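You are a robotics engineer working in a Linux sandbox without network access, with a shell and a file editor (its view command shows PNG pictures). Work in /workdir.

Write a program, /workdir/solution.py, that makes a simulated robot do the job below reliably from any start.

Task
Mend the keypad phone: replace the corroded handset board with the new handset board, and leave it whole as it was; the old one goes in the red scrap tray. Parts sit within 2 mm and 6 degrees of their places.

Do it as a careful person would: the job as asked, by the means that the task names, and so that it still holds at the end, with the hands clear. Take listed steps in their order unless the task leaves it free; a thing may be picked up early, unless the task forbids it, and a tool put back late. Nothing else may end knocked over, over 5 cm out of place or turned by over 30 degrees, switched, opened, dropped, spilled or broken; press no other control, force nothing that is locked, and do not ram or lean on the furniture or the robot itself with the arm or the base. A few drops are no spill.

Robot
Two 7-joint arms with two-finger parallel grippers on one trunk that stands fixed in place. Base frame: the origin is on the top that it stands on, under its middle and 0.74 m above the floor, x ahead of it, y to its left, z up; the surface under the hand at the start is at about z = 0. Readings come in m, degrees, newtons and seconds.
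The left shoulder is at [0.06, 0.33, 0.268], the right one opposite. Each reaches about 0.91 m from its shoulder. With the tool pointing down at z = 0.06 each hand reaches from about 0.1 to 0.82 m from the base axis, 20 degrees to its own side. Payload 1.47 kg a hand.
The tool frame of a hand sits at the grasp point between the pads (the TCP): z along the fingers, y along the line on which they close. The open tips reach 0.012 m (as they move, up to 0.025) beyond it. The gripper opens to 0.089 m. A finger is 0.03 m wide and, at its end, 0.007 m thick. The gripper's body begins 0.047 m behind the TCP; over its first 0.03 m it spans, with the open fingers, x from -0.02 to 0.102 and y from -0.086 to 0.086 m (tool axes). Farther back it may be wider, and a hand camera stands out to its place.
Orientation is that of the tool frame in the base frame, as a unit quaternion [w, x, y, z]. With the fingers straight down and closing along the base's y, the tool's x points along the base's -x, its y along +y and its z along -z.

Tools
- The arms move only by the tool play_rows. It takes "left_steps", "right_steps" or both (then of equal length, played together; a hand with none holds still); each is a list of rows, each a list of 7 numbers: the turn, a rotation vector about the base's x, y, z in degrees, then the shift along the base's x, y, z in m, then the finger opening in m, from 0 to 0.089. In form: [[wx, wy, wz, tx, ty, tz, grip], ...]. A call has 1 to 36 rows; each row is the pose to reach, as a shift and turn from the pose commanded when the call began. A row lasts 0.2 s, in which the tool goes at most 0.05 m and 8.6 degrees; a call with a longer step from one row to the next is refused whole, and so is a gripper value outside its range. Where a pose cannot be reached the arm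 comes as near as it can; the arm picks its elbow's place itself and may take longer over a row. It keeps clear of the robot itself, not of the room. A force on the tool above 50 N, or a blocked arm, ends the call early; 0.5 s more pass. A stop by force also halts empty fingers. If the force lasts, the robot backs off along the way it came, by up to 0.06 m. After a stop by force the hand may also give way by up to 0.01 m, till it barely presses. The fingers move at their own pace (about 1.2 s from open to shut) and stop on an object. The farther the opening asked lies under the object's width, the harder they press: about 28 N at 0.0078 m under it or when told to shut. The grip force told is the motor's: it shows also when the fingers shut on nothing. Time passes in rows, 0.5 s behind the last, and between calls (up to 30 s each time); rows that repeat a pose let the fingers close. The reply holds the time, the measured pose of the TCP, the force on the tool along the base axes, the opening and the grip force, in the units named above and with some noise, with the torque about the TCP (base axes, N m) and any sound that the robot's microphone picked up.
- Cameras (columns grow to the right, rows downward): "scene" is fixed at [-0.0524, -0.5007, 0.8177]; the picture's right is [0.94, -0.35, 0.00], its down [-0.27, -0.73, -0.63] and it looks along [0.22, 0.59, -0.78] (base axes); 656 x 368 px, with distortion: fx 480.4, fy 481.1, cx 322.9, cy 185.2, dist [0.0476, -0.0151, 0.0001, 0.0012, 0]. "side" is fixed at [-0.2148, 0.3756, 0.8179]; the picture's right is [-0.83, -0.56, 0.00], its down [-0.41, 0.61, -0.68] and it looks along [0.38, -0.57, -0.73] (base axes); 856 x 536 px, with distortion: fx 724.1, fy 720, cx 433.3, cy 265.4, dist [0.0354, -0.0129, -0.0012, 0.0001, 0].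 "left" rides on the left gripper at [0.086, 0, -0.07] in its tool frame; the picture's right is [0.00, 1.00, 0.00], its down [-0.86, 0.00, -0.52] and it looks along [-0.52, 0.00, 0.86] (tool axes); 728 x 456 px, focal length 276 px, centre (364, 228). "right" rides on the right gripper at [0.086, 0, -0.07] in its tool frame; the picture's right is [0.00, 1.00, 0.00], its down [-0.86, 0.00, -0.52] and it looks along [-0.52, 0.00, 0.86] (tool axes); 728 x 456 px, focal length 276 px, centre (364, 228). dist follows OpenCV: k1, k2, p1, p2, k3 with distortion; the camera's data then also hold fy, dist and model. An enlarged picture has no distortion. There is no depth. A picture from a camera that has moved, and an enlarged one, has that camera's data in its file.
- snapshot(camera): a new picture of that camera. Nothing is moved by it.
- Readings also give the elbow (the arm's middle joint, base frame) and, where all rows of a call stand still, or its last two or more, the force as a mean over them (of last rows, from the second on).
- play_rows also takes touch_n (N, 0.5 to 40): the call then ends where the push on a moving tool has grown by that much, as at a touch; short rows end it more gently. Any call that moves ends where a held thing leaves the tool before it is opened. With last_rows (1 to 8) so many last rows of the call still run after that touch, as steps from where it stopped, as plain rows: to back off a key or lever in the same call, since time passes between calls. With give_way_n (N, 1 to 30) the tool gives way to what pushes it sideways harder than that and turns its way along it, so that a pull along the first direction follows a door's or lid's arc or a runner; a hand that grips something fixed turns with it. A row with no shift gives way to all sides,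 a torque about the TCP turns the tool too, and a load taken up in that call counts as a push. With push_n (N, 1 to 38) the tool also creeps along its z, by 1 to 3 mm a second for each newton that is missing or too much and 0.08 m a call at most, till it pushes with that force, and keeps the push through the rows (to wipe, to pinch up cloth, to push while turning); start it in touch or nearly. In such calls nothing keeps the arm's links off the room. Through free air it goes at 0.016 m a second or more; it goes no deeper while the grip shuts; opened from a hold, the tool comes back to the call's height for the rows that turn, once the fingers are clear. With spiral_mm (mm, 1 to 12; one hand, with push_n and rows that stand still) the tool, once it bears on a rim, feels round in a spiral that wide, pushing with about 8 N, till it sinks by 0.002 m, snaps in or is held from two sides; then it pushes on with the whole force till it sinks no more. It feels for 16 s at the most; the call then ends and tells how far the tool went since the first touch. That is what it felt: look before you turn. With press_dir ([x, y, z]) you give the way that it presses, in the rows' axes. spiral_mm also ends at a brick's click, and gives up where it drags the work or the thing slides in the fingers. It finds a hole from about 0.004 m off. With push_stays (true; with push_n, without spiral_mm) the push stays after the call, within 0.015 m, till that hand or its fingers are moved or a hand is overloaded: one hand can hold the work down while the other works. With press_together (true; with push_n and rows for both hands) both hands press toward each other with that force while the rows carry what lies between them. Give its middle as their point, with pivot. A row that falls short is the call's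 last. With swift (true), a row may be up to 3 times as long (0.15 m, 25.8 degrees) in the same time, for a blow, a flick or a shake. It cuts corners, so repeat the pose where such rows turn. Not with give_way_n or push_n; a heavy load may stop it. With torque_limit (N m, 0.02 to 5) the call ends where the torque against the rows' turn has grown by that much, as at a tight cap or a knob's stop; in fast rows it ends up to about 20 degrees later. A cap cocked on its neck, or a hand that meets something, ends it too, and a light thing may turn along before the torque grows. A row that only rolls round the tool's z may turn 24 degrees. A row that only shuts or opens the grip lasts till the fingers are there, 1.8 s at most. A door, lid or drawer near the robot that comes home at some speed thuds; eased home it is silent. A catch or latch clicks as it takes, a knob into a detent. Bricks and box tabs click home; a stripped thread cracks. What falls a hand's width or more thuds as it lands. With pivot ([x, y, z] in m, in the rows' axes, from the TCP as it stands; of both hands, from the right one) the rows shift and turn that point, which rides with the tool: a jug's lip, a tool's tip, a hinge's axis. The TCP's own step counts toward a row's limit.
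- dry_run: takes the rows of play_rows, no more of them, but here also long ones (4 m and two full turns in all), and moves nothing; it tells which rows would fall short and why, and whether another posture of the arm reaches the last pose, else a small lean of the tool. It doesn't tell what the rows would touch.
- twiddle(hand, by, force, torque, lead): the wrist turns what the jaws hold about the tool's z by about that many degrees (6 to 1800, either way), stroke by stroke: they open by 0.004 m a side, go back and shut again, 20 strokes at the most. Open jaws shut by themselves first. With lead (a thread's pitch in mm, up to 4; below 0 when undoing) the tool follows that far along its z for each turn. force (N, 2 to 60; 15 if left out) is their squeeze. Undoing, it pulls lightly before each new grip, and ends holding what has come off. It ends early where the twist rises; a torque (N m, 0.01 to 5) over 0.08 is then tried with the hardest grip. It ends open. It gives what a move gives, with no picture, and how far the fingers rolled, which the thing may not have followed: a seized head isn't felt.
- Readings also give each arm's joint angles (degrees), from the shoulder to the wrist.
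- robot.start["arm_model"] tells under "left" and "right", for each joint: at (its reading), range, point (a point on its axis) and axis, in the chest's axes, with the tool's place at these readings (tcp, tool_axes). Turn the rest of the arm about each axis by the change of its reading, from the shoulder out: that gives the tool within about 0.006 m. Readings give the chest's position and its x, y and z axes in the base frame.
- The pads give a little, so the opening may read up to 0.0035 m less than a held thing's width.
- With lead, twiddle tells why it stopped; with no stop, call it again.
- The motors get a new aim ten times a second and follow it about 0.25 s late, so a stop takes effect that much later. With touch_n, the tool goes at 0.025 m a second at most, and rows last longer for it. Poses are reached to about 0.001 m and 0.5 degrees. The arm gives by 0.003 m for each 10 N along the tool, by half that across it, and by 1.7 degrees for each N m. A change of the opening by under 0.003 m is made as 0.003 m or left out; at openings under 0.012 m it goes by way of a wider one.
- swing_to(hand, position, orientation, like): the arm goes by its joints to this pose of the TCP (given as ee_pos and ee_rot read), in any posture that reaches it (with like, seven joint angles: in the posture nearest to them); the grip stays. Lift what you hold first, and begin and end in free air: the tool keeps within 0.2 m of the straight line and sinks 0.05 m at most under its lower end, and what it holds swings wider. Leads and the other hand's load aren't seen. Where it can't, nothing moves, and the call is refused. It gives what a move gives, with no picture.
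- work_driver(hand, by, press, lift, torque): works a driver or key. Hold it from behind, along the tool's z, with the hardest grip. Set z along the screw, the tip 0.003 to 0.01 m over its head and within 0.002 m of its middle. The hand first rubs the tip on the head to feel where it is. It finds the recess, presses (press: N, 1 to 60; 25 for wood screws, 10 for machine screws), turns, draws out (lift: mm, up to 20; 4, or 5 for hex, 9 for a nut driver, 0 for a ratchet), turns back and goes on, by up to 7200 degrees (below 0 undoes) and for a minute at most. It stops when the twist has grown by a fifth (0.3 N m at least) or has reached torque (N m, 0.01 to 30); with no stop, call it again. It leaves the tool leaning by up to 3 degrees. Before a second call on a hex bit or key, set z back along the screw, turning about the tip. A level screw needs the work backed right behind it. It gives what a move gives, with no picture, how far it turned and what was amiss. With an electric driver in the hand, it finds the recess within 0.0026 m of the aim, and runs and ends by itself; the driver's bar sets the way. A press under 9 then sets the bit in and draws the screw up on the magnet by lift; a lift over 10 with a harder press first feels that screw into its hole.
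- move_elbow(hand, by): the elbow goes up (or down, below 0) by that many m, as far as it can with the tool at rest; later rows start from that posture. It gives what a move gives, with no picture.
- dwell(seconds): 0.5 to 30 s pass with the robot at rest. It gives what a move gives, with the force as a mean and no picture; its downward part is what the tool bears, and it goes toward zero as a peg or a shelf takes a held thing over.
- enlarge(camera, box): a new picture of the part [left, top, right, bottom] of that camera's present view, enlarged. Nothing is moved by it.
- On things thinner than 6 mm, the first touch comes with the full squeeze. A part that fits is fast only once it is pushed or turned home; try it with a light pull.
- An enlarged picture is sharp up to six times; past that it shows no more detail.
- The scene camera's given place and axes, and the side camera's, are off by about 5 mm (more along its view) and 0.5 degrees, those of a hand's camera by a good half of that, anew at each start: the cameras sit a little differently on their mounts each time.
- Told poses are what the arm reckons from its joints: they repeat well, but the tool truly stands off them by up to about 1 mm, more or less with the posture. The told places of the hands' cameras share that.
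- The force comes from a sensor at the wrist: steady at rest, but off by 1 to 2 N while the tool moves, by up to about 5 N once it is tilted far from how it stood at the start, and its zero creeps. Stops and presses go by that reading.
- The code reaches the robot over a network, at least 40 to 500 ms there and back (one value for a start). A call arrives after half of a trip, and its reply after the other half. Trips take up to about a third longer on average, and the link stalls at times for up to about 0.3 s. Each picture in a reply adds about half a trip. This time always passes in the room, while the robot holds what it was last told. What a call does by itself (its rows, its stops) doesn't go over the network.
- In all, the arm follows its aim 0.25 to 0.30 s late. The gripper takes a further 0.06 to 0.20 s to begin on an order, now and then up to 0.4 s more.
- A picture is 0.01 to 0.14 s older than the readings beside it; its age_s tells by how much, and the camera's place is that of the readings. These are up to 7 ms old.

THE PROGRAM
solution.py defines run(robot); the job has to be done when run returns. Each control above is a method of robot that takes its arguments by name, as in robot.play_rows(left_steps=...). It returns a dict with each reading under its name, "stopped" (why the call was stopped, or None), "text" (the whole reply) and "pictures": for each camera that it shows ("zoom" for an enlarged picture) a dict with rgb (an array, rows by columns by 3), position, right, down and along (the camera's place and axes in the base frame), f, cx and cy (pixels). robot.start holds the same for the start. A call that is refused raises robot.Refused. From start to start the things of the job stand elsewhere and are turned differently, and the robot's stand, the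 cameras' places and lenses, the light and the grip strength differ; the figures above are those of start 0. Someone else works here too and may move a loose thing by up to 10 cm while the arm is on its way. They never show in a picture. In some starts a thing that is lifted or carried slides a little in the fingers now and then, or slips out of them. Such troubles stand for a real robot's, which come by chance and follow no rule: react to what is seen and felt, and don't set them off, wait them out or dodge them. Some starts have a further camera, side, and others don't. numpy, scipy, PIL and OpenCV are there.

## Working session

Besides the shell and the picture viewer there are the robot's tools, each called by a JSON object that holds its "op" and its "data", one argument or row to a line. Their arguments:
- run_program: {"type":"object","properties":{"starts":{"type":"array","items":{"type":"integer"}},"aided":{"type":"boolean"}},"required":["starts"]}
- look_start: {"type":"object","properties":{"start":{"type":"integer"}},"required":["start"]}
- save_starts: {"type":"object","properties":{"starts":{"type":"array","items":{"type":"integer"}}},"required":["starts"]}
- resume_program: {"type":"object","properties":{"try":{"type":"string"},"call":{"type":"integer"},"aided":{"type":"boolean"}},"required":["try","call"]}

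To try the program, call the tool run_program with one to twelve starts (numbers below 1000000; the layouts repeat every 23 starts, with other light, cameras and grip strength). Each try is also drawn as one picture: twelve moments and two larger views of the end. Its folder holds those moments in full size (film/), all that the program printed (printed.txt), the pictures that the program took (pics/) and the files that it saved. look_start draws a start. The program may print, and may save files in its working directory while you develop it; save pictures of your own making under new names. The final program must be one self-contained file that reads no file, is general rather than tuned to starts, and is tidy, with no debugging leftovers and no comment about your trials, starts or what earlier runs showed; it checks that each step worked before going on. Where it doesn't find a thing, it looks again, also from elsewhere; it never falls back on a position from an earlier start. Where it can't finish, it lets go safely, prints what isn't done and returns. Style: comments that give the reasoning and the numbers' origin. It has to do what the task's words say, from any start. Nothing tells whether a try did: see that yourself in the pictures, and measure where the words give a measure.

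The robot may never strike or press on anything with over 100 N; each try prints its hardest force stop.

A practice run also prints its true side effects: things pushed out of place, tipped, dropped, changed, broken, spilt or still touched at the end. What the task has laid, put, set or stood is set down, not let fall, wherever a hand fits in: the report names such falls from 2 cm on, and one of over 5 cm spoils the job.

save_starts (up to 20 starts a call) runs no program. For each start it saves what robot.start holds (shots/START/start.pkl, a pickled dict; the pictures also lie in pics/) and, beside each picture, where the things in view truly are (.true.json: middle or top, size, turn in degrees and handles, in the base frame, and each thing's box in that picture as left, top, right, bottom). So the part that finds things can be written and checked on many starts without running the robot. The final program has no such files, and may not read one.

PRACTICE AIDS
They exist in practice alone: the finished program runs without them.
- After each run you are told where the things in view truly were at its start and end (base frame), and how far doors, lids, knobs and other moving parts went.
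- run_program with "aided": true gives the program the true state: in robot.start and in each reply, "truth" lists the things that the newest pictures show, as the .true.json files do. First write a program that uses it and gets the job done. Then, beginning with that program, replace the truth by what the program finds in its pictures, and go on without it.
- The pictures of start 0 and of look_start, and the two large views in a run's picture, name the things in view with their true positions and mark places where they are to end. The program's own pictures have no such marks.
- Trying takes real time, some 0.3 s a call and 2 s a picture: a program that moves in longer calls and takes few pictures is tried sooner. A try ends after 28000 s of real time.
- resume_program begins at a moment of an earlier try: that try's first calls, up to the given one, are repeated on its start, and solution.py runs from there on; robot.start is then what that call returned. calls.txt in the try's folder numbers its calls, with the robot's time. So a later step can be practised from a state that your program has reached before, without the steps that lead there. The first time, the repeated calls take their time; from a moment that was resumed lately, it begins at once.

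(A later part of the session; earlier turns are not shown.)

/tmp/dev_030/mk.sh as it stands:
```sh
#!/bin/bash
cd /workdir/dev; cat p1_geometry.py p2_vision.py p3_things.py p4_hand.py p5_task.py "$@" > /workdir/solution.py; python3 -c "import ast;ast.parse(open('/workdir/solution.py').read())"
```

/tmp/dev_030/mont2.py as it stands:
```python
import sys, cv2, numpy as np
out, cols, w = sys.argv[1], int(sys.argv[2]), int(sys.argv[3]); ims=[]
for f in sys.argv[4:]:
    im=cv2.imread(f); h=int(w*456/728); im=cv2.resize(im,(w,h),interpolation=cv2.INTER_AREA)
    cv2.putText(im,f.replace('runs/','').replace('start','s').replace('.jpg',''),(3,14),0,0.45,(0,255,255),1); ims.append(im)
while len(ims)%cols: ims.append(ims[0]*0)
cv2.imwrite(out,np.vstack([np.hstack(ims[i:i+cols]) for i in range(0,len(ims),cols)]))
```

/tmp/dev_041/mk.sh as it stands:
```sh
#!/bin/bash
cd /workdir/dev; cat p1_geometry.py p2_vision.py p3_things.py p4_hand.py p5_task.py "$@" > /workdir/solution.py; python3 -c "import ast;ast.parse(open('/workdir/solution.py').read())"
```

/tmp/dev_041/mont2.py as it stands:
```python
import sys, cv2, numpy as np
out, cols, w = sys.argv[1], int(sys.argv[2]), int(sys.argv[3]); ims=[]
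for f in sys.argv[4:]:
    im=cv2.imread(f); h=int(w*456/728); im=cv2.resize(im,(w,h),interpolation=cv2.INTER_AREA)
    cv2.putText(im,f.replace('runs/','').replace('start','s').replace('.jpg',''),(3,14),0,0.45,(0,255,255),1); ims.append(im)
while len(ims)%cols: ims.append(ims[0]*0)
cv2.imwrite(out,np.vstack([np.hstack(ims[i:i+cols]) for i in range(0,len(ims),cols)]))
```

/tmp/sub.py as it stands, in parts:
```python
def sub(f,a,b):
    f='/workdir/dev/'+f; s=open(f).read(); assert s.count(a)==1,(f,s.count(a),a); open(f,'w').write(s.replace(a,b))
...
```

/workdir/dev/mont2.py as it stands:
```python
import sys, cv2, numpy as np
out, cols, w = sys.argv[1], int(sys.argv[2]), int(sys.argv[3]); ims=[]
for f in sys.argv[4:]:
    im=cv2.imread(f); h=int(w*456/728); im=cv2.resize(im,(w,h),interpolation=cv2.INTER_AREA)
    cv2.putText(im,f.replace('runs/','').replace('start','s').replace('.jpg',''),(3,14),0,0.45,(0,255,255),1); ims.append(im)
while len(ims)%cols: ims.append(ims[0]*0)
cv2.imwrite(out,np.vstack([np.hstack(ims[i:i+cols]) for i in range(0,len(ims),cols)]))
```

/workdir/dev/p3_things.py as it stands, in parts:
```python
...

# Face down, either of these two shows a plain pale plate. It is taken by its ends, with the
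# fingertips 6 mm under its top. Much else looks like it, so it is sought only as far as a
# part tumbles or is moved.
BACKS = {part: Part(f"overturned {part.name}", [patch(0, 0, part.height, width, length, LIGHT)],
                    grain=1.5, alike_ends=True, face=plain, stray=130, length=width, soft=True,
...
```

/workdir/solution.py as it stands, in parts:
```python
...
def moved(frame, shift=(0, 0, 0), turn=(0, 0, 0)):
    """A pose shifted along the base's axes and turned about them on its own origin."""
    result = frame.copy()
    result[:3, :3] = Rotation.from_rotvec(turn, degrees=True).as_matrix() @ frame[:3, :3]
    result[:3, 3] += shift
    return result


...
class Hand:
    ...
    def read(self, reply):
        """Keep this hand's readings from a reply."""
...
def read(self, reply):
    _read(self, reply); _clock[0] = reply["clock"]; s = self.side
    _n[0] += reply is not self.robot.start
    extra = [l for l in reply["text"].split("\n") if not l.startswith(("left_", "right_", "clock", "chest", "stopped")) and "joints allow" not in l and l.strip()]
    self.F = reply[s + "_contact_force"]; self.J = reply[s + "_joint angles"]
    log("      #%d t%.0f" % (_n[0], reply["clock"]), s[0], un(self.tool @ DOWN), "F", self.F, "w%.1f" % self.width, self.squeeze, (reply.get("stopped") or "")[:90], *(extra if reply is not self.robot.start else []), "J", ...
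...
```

```bash
cd /workdir; python3 dev/mont2.py /tmp/m.png 4 420 runs/065_start*/drop*.jpg; for s in 19 21 22; do d=runs/065_start$s; echo == $d; awk '/DROP/{f=1} f' $d/log.txt | grep "PRINT\|DROP\|> find\|> roll\|spot\|look\|> swing" | cut -c1-130 | head -70; done
```

```text
== runs/065_start19
DROP receiver capsule (210.06 70.67 66.09|0.19 -0.15 -179.98)
PRINT Trying again: the receiver capsule was let go on purpose.
 > find cream rest 
    look v124 cream rest (185.10 185.56 6.71|-0.01 -0.18 -0.01) q 1.0 2
 > find receiver capsule 
    look v126 receiver capsule None q 0.23 205
    look v130 receiver capsule (199.15 49.16 -27.66|-31.05 11.24 40.31) q 0.88 179
    look v132 receiver capsule None q 0.32 205
    look v134 receiver capsule (199.04 48.98 -27.01|148.57 -11.28 -38.82) q 0.88 179
    look v136 receiver capsule None q 0.34 205
    look v138 receiver capsule None q 0.34 205
    look v140 receiver capsule None q 0.32 205
    look v144 receiver capsule None q 0.34 205
    look v146 receiver capsule None q 0.29 205
    look v148 receiver capsule None q 0.45 205
    look v150 receiver capsule None q 0.27 205
    look v154 receiver capsule (197.85 48.10 -30.83|149.06 -11.22 -35.78) q 0.86 179
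    look v156 receiver capsule None q 0.23 205
    look v158 receiver capsule (199.05 47.51 -26.91|149.11 -10.79 -34.93) q 0.88 179
    look v160 receiver capsule None q 0.27 205
    look v162 receiver capsule None q 0.34 205
    look v164 receiver capsule None q 0.34 205
    look v168 receiver capsule None q 0.32 205
    look v170 receiver capsule None q 0.27 205
    look v172 receiver capsule None q 0.32 205
    look v174 receiver capsule None q 0.52 205
    look v178 receiver capsule (197.56 47.73 -30.43|147.38 -10.10 -34.74) q 0.86 179
    look v180 receiver capsule None q 0.32 205
    look v182 receiver capsule (198.45 47.33 -24.65|146.58 -9.38 -32.43) q 0.88 179
    look v184 receiver capsule None q 0.29 205
    look v186 receiver capsule None q 0.34 205
    look v188 receiver capsule None q 0.34 205
    look v190 receiver capsule None q 0.27 205
 > find cream rest 
    look v192 cream rest (184.85 185.70 6.50|-0.00 -0.16 -0.01) q 1.0 2
 > find receiver capsule 
    look v204 receiver capsule None q 0.21 205
    look v208 receiver capsule (197.30 49.74 -34.40|149.09 -11.41 -40.08) q 0.89 179
    look v210 receiver capsule None q 0.32 205
    look v212 receiver capsule (198.24 49.28 -31.06|148.86 -11.04 -39.43) q 0.88 179
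    look v214 receiver capsule None q 0.29 205
    look v216 receiver capsule None q 0.34 205
    look v218 receiver capsule None q 0.32 205
    look v222 receiver capsule None q 0.34 205
    look v224 receiver capsule None q 0.34 205
    look v226 receiver capsule None q 0.3 205
    look v228 receiver capsule None q 0.54 205
    look v232 receiver capsule (197.82 47.87 -30.95|149.01 -10.99 -35.35) q 0.88 179
    look v234 receiver capsule None q 0.29 205
    look v236 receiver capsule (200.20 47.61 -24.06|149.09 -9.62 -34.74) q 0.88 179
    look v238 receiver capsule None q 0.34 205
    look v240 receiver capsule None q 0.34 205
    look v242 receiver capsule None q 0.34 205
    look v246 receiver capsule (200.81 49.59 -27.19|150.52 -9.23 -41.92) q 0.88 174
    look v248 receiver capsule None q 0.3 205
    look v250 receiver capsule None q 0.3 205
    look v252 receiver capsule None q 0.29 205
    look v254 receiver capsule None q 0.5 205
    look v258 receiver capsule (198.39 48.69 -28.44|147.77 -10.42 -36.02) q 0.88 179
    look v260 receiver capsule None q 0.25 205
    look v262 receiver capsule (198.77 47.72 -25.22|146.38 -8.58 -32.89) q 0.88 179
    look v264 receiver capsule None q 0.29 205
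    look v266 receiver capsule None q 0.34 205
    look v268 receiver capsule None q 0.32 205
PRINT RESULT FAIL take off the receiver capsule the receiver capsule is nowhere to be seen
== runs/065_start21
DROP receiver capsule (209.99 47.28 66.04|-0.38 0.17 179.97)
PRINT Trying again: the receiver capsule was let go on purpose.
 > find cream rest 
    look v123 cream rest (185.47 185.50 7.77|0.06 -0.22 0.04) q 1.0 2
 > find receiver capsule 
    look v125 receiver capsule None q 0.16 205
    look v129 receiver capsule None q 0.3 205
    look v131 receiver capsule None q 0.3 205
    look v133 receiver capsule None q 0.54 205
    look v135 receiver capsule None q 0.29 205
    look v139 receiver capsule None q 0.29 205
    look v141 receiver capsule None q 0.23 205
    look v143 receiver capsule None q 0.3 205
    look v145 receiver capsule None q 0.5 205
    look v149 receiver capsule None q 0.2 205
    look v151 receiver capsule None q 0.2 205
    look v153 receiver capsule None q 0.32 205
    look v155 receiver capsule None q 0.32 205
    look v159 receiver capsule None q 0.29 205
    look v161 receiver capsule None q 0.29 205
    look v163 receiver capsule None q 0.3 205
    look v165 receiver capsule None q 0.34 205
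    look v169 receiver capsule None q 0.23 205
    look v171 receiver capsule None q 0.29 205
    look v173 receiver capsule None q 0.29 205
    look v175 receiver capsule None q 0.2 205
    look v177 receiver capsule None q 0.16 205
 > find cream rest 
    look v179 cream rest (185.41 185.81 7.91|0.06 -0.21 0.07) q 1.0 2
    spot v183 (212.18 74.26 10.00|63.43 0.00 0.00)
 > roll (212.18 74.26 10.00|63.43 0.00 0.00) G(t0 c-6 p-1 w14 a0) (201.45 146.83 14.91|90.06 0.00 0.00) 
    look v196 receiver capsule (202.29 142.49 15.14|90.79 -0.38 -0.14) q 1.0 4
 > find receiver capsule 
    look v198 receiver capsule (202.39 142.71 15.14|90.75 -0.20 -0.10) q 1.0 4
    look v204 receiver capsule (202.19 142.46 15.06|90.82 0.35 -0.19) q 1.0 4
    look v208 receiver capsule (203.35 142.22 41.61|89.99 -0.17 -4.05) q 0.96 4
DROP receiver capsule (205.51 168.02 66.06|90.43 0.17 -179.94)
PRINT Trying again: the receiver capsule was let go on purpose.
 > find cream rest 
    look v216 cream rest (185.22 185.65 7.84|0.05 -0.14 0.03) q 1.0 2
 > find receiver capsule 
    look v218 receiver capsule None q 0.48 205
    look v222 receiver capsule None q 0.34 205
    look v224 receiver capsule None q 0.29 205
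    look v226 receiver capsule None q 0.25 205
    look v228 receiver capsule None q 0.25 205
    look v232 receiver capsule None q 0.3 205
    look v234 receiver capsule None q 0.23 205
    look v236 receiver capsule None q 0.3 205
    look v238 receiver capsule None q 0.48 205
    look v242 receiver capsule None q 0.34 205
    look v244 receiver capsule None q 0.32 205
    look v246 receiver capsule None q 0.29 205
    look v248 receiver capsule None q 0.32 205
    look v252 receiver capsule None q 0.27 205
    look v254 receiver capsule None q 0.45 205
    look v256 receiver capsule None q 0.34 205
    look v258 receiver capsule None q 0.34 205
    look v262 receiver capsule None q 0.27 205
    look v264 receiver capsule None q 0.29 205
    look v266 receiver capsule None q 0.45 205
    look v268 receiver capsule None q 0.3 205
    look v270 receiver capsule None q 0.5 205
 > find cream rest 
    look v272 cream rest (185.37 185.37 7.61|0.09 -0.19 0.07) q 1.0 2
    spot v276 (211.11 181.87 10.00|-60.95 0.00 0.00)
 > roll (211.11 181.87 10.00|119.05 0.00 0.00) G(t180 c-6 p-1 w14 a0) (201.43 146.39 14.61|90.09 0.00 0.00) 
PRINT Trying again: the jaws shut to 0.0 mm, not on the receiver capsule.
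    look v285 receiver capsule None q 0.45 205
 > find cream rest 
== runs/065_start22
DROP receiver capsule (209.43 69.15 65.46|-0.11 -0.06 179.98)
PRINT Trying again: the receiver capsule was let go on purpose.
 > find cream rest 
    look v118 cream rest (185.75 184.79 5.69|-0.04 0.05 0.02) q 1.0 2
 > find receiver capsule 
    look v120 receiver capsule None q 0.43 205
    look v124 receiver capsule (209.81 52.64 1.24|-0.44 -0.76 -0.25) q 1.0 4
    look v126 receiver capsule (209.43 52.99 1.49|-0.49 -0.28 0.06) q 1.0 4
PRINT Trying another grip: something is in the right hand's way.
    look v131 receiver capsule (209.33 52.91 1.66|-0.45 0.13 -0.03) q 1.0 4
PRINT Trying another grip: something is in the right hand's way.
    look v137 receiver capsule (209.38 52.99 1.49|-0.46 0.17 0.03) q 1.0 4
PRINT Trying another grip: something is in the right hand's way.
    look v143 receiver capsule (209.35 52.83 1.39|-0.47 -0.25 -0.06) q 1.0 4
PRINT Trying another grip: something is in the right hand's way.
    look v149 receiver capsule (209.40 52.92 1.35|-0.51 0.31 -0.03) q 1.0 4
PRINT Trying another grip: something is in the right hand's way.
    look v155 receiver capsule (209.59 52.69 1.38|-0.47 0.12 -0.04) q 1.0 4
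PRINT Trying another grip: something is in the right hand's way.
    look v160 receiver capsule (209.48 52.88 1.55|-0.49 -0.20 0.07) q 1.0 4
PRINT Trying another grip: something is in the right hand's way.
    look v166 receiver capsule (209.48 52.94 1.59|-0.47 0.33 -0.00) q 1.0 4
PRINT Trying another grip: something is in the right hand's way.
    look v173 receiver capsule (209.44 52.87 1.59|-0.56 0.12 0.17) q 1.0 4
PRINT Trying another grip: something is in the right hand's way.
    look v178 receiver capsule (209.41 52.84 1.56|-0.54 0.19 0.04) q 1.0 4
PRINT Trying another grip: something is in the right hand's way.
    look v184 receiver capsule (209.39 52.84 1.46|-0.39 0.13 -0.02) q 1.0 4
PRINT Trying another grip: something is in the right hand's way.
    look v190 receiver capsule (209.44 52.79 1.54|-0.49 0.21 -0.03) q 1.0 4
PRINT Trying another grip: something is in the right hand's way.
    look v195 receiver capsule (209.42 52.92 1.56|-0.49 0.30 0.08) q 1.0 4
PRINT Trying another grip: something is in the right hand's way.
    look v201 receiver capsule (209.39 52.62 1.67|-0.55 0.26 0.08) q 1.0 4
PRINT Trying another grip: the fingers do not get down round the receiver capsule.
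    look v210 receiver capsule (209.15 52.93 1.68|-0.42 0.24 -0.02) q 1.0 4
PRINT Trying another grip: the fingers do not get down round the receiver capsule.
    look v219 receiver capsule (209.28 52.93 1.66|-0.51 0.02 0.08) q 1.0 4
PRINT Trying another grip: the fingers do not get down round the receiver capsule.
    look v228 receiver capsule (209.53 52.89 1.54|-0.42 0.10 -0.08) q 1.0 4
PRINT Trying another grip: the fingers do not get down round the receiver capsule.
    look v236 receiver capsule (209.28 52.71 1.42|-0.42 0.22 -0.05) q 1.0 4
PRINT Trying another grip: the fingers do not get down round the receiver capsule.
    look v243 receiver capsule (209.13 52.76 1.58|-0.53 0.11 0.03) q 1.0 4
PRINT Trying another grip: something is in the right hand's way.
    look v249 receiver capsule (209.26 52.94 1.52|-0.52 0.13 0.09) q 1.0 4
PRINT Trying another grip: the fingers do not get down round the receiver capsule.
    look v257 receiver capsule (209.56 52.93 1.43|-0.46 0.26 -0.03) q 1.0 4
PRINT Trying another grip: the fingers do not get down round the receiver capsule.
    look v264 receiver capsule (209.19 53.06 1.45|-0.47 0.26 0.04) q 1.0 4
PRINT Trying another grip: something is in the right hand's way.
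    look v270 receiver capsule (209.40 52.94 1.48|-0.50 0.14 0.08) q 1.0 4
PRINT Trying another grip: something is in the right hand's way.
    look v276 receiver capsule (209.27 52.81 1.73|-0.47 0.29 0.01) q 1.0 4
PRINT Trying another grip: something is in the right hand's way.
 > swing (330.00 -520.00 350.00|-90.00 0.00 180.00) 
 > swing (230.00 0.00 350.00|0.00 0.00 180.00) 
    look v285 receiver capsule (209.56 53.06 1.44|-0.46 0.26 -0.02) q 1.0 4
PRINT Trying another grip: something is in the right hand's way.
    look v291 receiver capsule (209.27 52.94 1.62|-0.51 0.20 0.13) q 1.0 4
PRINT Trying another grip: something is in the right hand's way.
    look v297 receiver capsule (209.39 52.90 1.51|-0.47 -0.00 0.02) q 1.0 4
PRINT Trying another grip: something is in the right hand's way.
 > swing (330.00 -520.00 350.00|-90.00 0.00 180.00) 
 > swing (230.00 0.00 350.00|0.00 0.00 180.00) 
    look v307 receiver capsule (209.34 52.87 1.71|-0.45 0.17 0.07) q 1.0 4
PRINT Trying another grip: something is in the right hand's way.
    look v313 receiver capsule (209.34 52.79 1.52|-0.59 0.21 0.22) q 1.0 4
PRINT Trying another grip: something is in the right hand's way.
    look v319 receiver capsule (209.32 52.71 1.51|-0.50 0.12 0.03) q 1.0 4
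```

View /tmp/m.png

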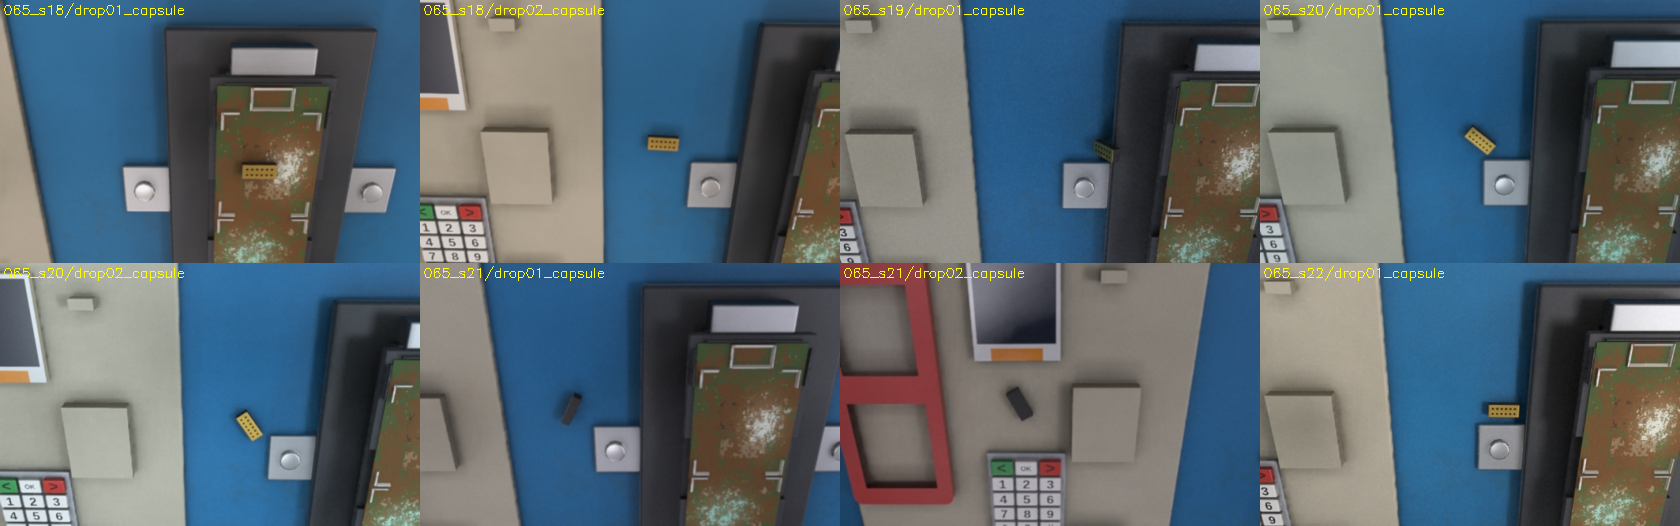

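```bash
cd /workdir; for r in $(ls runs | cut -d_ -f1 | sort -u | awk '$1>=35'); do n=$(ls -d runs/${r}_* | wc -l); dbg=$(grep -l "on purpose" runs/${r}_*/log.txt 2>/dev/null | wc -l); echo "$r n=$n forced=$dbg :" $(grep -H "slipped\|Stopped" runs/${r}_*/printed.txt | sed 's#runs/[0-9]*_start##; s#/printed.txt:# #; s/Trying again: the//; s/ slipped out of the fingers.//' | cut -c1-60 | tr '\n' '|'); done; awk '/DROP/{n++} n==2' runs/065_start21/log.txt | sed -n '/spot v276/,$p' | grep -v "misfit" | cut -c1-190 | head -60
```

```text
035 n=6 forced=6 :
036 n=1 forced=0 :
037 n=1 forced=0 :
038 n=1 forced=0 :
039 n=1 forced=0 :
040 n=5 forced=5 :
041 n=5 forced=5 :
042 n=12 forced=0 : 43 receiver capsule|43 Stopped: it found no way there; nothing moved. Not done: |44 receiver capsule|46 receiver capsule|50 receiver capsule|50 Stopped: the receiver capsule is nowhere to be seen. Not |53 receiver capsule|54 receiver capsule|
043 n=1 forced=0 :
044 n=1 forced=0 :
045 n=12 forced=0 : 60 receiver capsule|
046 n=12 forced=0 : 70 Stopped: the left camera does not show its fingers clearl|72 keypad|
055 n=12 forced=0 : 125 front cover|125 keypad|184 keypad|234 front cover|250 keypad|70 keypad|
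056 n=12 forced=0 : 80 keypad|82 display|
057 n=12 forced=0 : 311 keypad|311 Stopped: the keypad is nowhere to be seen. Not done: put|96 keypad|98 front cover|99 front cover|
058 n=1 forced=0 :
059 n=1 forced=0 :
060 n=1 forced=0 :
061 n=1 forced=0 :
062 n=8 forced=7 :
063 n=6 forced=6 :
064 n=4 forced=4 :
065 n=5 forced=5 :
    spot v276 (211.11 181.87 10.00|-60.95 0.00 0.00)
 > roll (211.11 181.87 10.00|119.05 0.00 0.00) G(t180 c-6 p-1 w14 a0) (201.43 146.39 14.61|90.09 0.00 0.00) 
      #277 t812 r (214.80 173.90 65.40|-60.67 -1.00 -0.35) F [0.0, -0.2, 0.2] w21.8 0.0  J [91, 25, -20, 114, 11, 44, 126]
      #278 t813 r (215.50 174.60 61.20|-61.09 -1.10 0.39) F [-0.3, -0.2, 0.1] w21.8 0.1  J [92, 26, -20, 114, 11, 43, 127]
   > lower (215.51 173.94 22.17|-60.95 -1.00 180.00) 
      #279 t821 r (215.30 173.80 40.10|-61.09 -1.10 0.39) F [-0.3, 0.0, 0.3] w21.8 0.1  J [91, 28, -19, 114, 12, 40, 126]
      #280 t822 r (215.30 174.10 39.60|-61.08 -0.94 -0.24) F [-0.3, -0.6, 0.3] w21.8 0.7 stopped in row 3 (right hand): the force on the tool changed by as much as was asked; the  J [90, 28,
      #281 t824 r (215.20 174.00 39.40|-61.08 -0.94 -0.24) F [-0.1, -0.4, 0.1] w0.0 21.4  J [90, 28, -18, 114, 13, 40, 126]
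PRINT Trying again: the jaws shut to 0.0 mm, not on the receiver capsule.
 > let_go 
 > release 
      #282 t825 r (215.20 174.10 39.50|-61.08 -0.94 -0.24) F [0.0, -0.4, 0.4] w21.8 0.0  J [90, 28, -18, 114, 13, 41, 126]
      #283 t828 r (216.20 174.20 65.70|-61.08 -0.94 -0.24) F [-0.2, -0.2, 0.0] w21.8 0.0  J [91, 25, -19, 113, 11, 44, 126]
      #284 t831 r (204.20 179.90 78.40|13.44 -0.23 -0.03) F [-0.1, -0.1, 0.2] w18.9 0.0  J [79, 23, -5, 114, 2, 44, 59]
    look v285 receiver capsule None q 0.45 205
 > find cream rest 
      #286 t836 r (174.70 185.20 190.20|0.23 0.34 0.34) F [-0.1, -0.1, 0.0] w15.5 0.1  J [82, 13, -5, 107, 2, 60, 76]
    look v287 cream rest (185.25 185.66 7.96|0.06 -0.18 0.02) q 1.0 2
      #288 t837 r (194.80 179.20 188.70|-0.23 -0.11 -0.11) F [-0.3, -0.3, 0.2] w15.5 0.0  J [80, 13, -6, 108, 1, 60, 74]
 > overturned_at (210.68 181.96 10.00|-60.95 0.00 0.00) 
      #290 t841 r (181.30 101.20 109.80|70.05 -0.32 0.06) F [-0.1, -0.2, 0.0] w15.5 0.1  J [73, 6, 1, 132, 0, 43, 4]
    spot v291 (210.95 181.92 10.00|-60.95 0.00 0.00)
 > roll (210.95 181.92 10.00|119.05 0.00 0.00) G(t0 c-6 p-25 w14 a0) (201.29 146.68 14.96|90.06 0.00 0.00) 
      #292 t844 r (210.90 180.00 65.80|119.22 -24.96 -0.09) F [0.6, 0.2, -0.5] w21.5 0.2  J [56, 20, 15, 127, 39, 22, -85]
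      #293 t845 r (212.50 180.10 64.80|119.22 -24.96 -0.09) F [0.6, 0.2, -0.6] w21.5 0.1  J [56, 20, 15, 127, 39, 22, -85]
   > lower (212.14 179.79 25.92|119.05 -25.00 180.00) 
      #294 t853 r (212.00 179.30 43.40|119.22 -24.96 -0.09) F [0.7, 0.2, -0.5] w21.5 0.1  J [55, 23, 17, 127, 41, 19, -88]
      #295 t855 r (212.20 180.40 40.60|118.70 -25.49 0.06) F [0.4, 0.5, -0.2] w21.5 0.0 stopped in row 7 (right hand): the force on the tool changed by as much as was asked; the  J [54, 24, 
      #296 t857 r (212.20 180.40 40.60|118.70 -25.49 0.06) F [0.6, 0.4, -0.5] w0.0 22.6  J [54, 24, 17, 126, 42, 18, -89]
PRINT Trying again: the jaws shut to 0.0 mm, not on the receiver capsule.
 > let_go 
 > release 
      #297 t858 r (212.20 180.40 40.60|118.70 -25.49 0.06) F [0.6, 0.4, -0.5] w21.8 0.2  J [54, 24, 17, 126, 42, 18, -89]
      #298 t861 r (212.20 180.00 66.40|118.70 -25.49 0.06) F [0.7, 0.3, -0.6] w21.8 0.0  J [55, 20, 16, 127, 40, 22, -85]
      #299 t866 r (204.90 179.70 77.80|13.33 0.23 0.03) F [0.0, -0.1, 0.2] w18.9 0.1  J [96, 24, -23, 113, 14, 45, 51]
    look v300 receiver capsule None q 0.54 205
 > find cream rest 
      #301 t870 r (174.50 185.60 189.70|0.23 -0.11 -0.00) F [0.0, 0.0, 0.0] w15.5 0.0  J [101, 14, -25, 107, 7, 60, 72]
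    look v302 cream rest (185.37 185.50 7.49|0.06 -0.18 0.07) q 1.0 2
      #303 t872 r (195.30 179.20 189.40|-0.23 -0.11 0.00) F [-0.1, 0.0, 0.3] w15.5 0.0  J [99, 14, -26, 107, 7, 60, 70]
 > overturned_at (210.45 181.97 10.00|-61.70 0.00 0.00) 
      #305 t875 r (180.80 100.80 109.90|70.05 0.03 0.16) F [-0.1, -0.4, 0.0] w15.5 0.1  J [92, 6, -18, 131, 3, 43, 2]
    spot v306 (210.93 181.80 10.00|-61.39 0.00 0.00)
 > roll (210.93 181.80 10.00|118.61 0.00 0.00) G(t180 c-6 p-25 w14 a0) (201.42 146.52 14.49|90.06 0.00 0.00) 
      #307 t880 r (209.00 184.60 65.60|-61.17 -25.12 0.21) F [-0.3, -1.0, 1.1] w21.5 0.2  J [109, 45, -38, 89, 9, 72, 133]
      #308 t882 r (209.80 183.80 64.90|-61.62 -25.05 0.15) F [-0.3, -1.0, 1.0] w21.5 0.1  J [109, 45, -38, 89, 9, 72, 133]
   > lower (209.76 183.93 25.92|-61.39 -25.00 180.00) 
      #309 t889 r (209.70 184.00 42.90|-61.62 -25.05 0.15) F [-0.4, -0.9, 1.2] w21.5 0.1  J [108, 47, -36, 90, 10, 70, 133]
      #310 t893 r (210.30 184.00 36.60|-61.50 -24.64 -0.11) F [-0.6, -1.2, 1.7] w21.5 0.1 stopped in row 14 (right hand): the force on the tool changed by as much as was asked; the J [108, 4
      #311 t894 r (210.30 184.00 36.80|-61.50 -24.64 -0.11) F [-0.1, -1.1, 1.9] w14.1 27.7  J [108, 48, -36, 90, 10, 69, 133]
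      #312 t896 r (208.90 179.00 65.70|-42.78 -24.80 0.04) F [-0.3, -0.7, 1.2] w14.1 27.9  right hand out of reach, approached as far as the arm can: row 7 (row 7: the arm would meet the oth
PRINT Trying again: the right hand cannot reach there.
 > let_go 
   > lower (208.90 179.00 20.00|-42.78 -24.80 -179.96) 
      #313 t898 r (209.00 178.80 65.50|-42.73 -24.68 -0.02) F [-0.4, -0.4, 1.1] w14.1 27.8  right hand out of reach, approached as far as the arm can: row 6 (row 6: the arm would meet the ot
      #314 t899 r (209.00 178.80 65.50|-42.72 -24.57 -0.06) F [-0.4, -0.4, 1.2] w14.1 27.2  right hand out of reach, approached as far as the arm can: row 1 (row 1: the arm would meet the ot
      #315 t900 r (209.00 178.80 65.50|-42.72 -24.57 -0.06) F [-0.3, -0.4, 1.2] w14.1 27.3  right hand out of reach, approached as far as the arm can: row 1 (row 1: the arm would meet the ot
 > release 
      #316 t901 r (209.00 178.80 65.40|-42.73 -24.68 -0.02) F [-0.3, -0.3, 1.2] w21.5 0.1  J [112, 39, -36, 99, 2, 61, 121]
      #317 t903 r (208.80 178.70 73.50|-42.72 -24.57 -0.06) F [-0.5, -0.6, 1.2] w21.5 0.1  J [112, 38, -37, 99, 1, 62, 121]
```

```bash
cd /workdir/dev; python3 - <<'E'
exec(open('/tmp/sub.py').read())
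sub('p3_things.py','''# Face down, either of these two shows a plain pale plate. It is taken by its ends, with the
# fingertips 6 mm under its top. Much else looks like it, so it is sought only as far as a
# part tumbles or is moved.
''','''# Face down, either of these two shows a plain pale plate. It is taken by its ends, so its x runs
# across it, with the fingertips 6 mm under its top. Much else looks like it, so it is sought
# only as far as a part tumbles or is moved.
''')
E
./mk.sh; cd ..; awk 'length>100{print FILENAME": "FNR}' solution.py; grep -n -i "debug\|DBG\|trial\|open(\|pickle\|imwrite" solution.py; python3 -m pyflakes solution.py 2>&1 | head; md5sum solution.py; wc -l solution.py; mkdir -p /tmp/dev066; cp dev/p?_*.py /tmp/dev066/; cp solution.py /tmp/cand066.py
```

```text
python3.13: No module named pyflakes
29874f60a6144aab5e5cb274ca97aed8  solution.py
1124 solution.py
```

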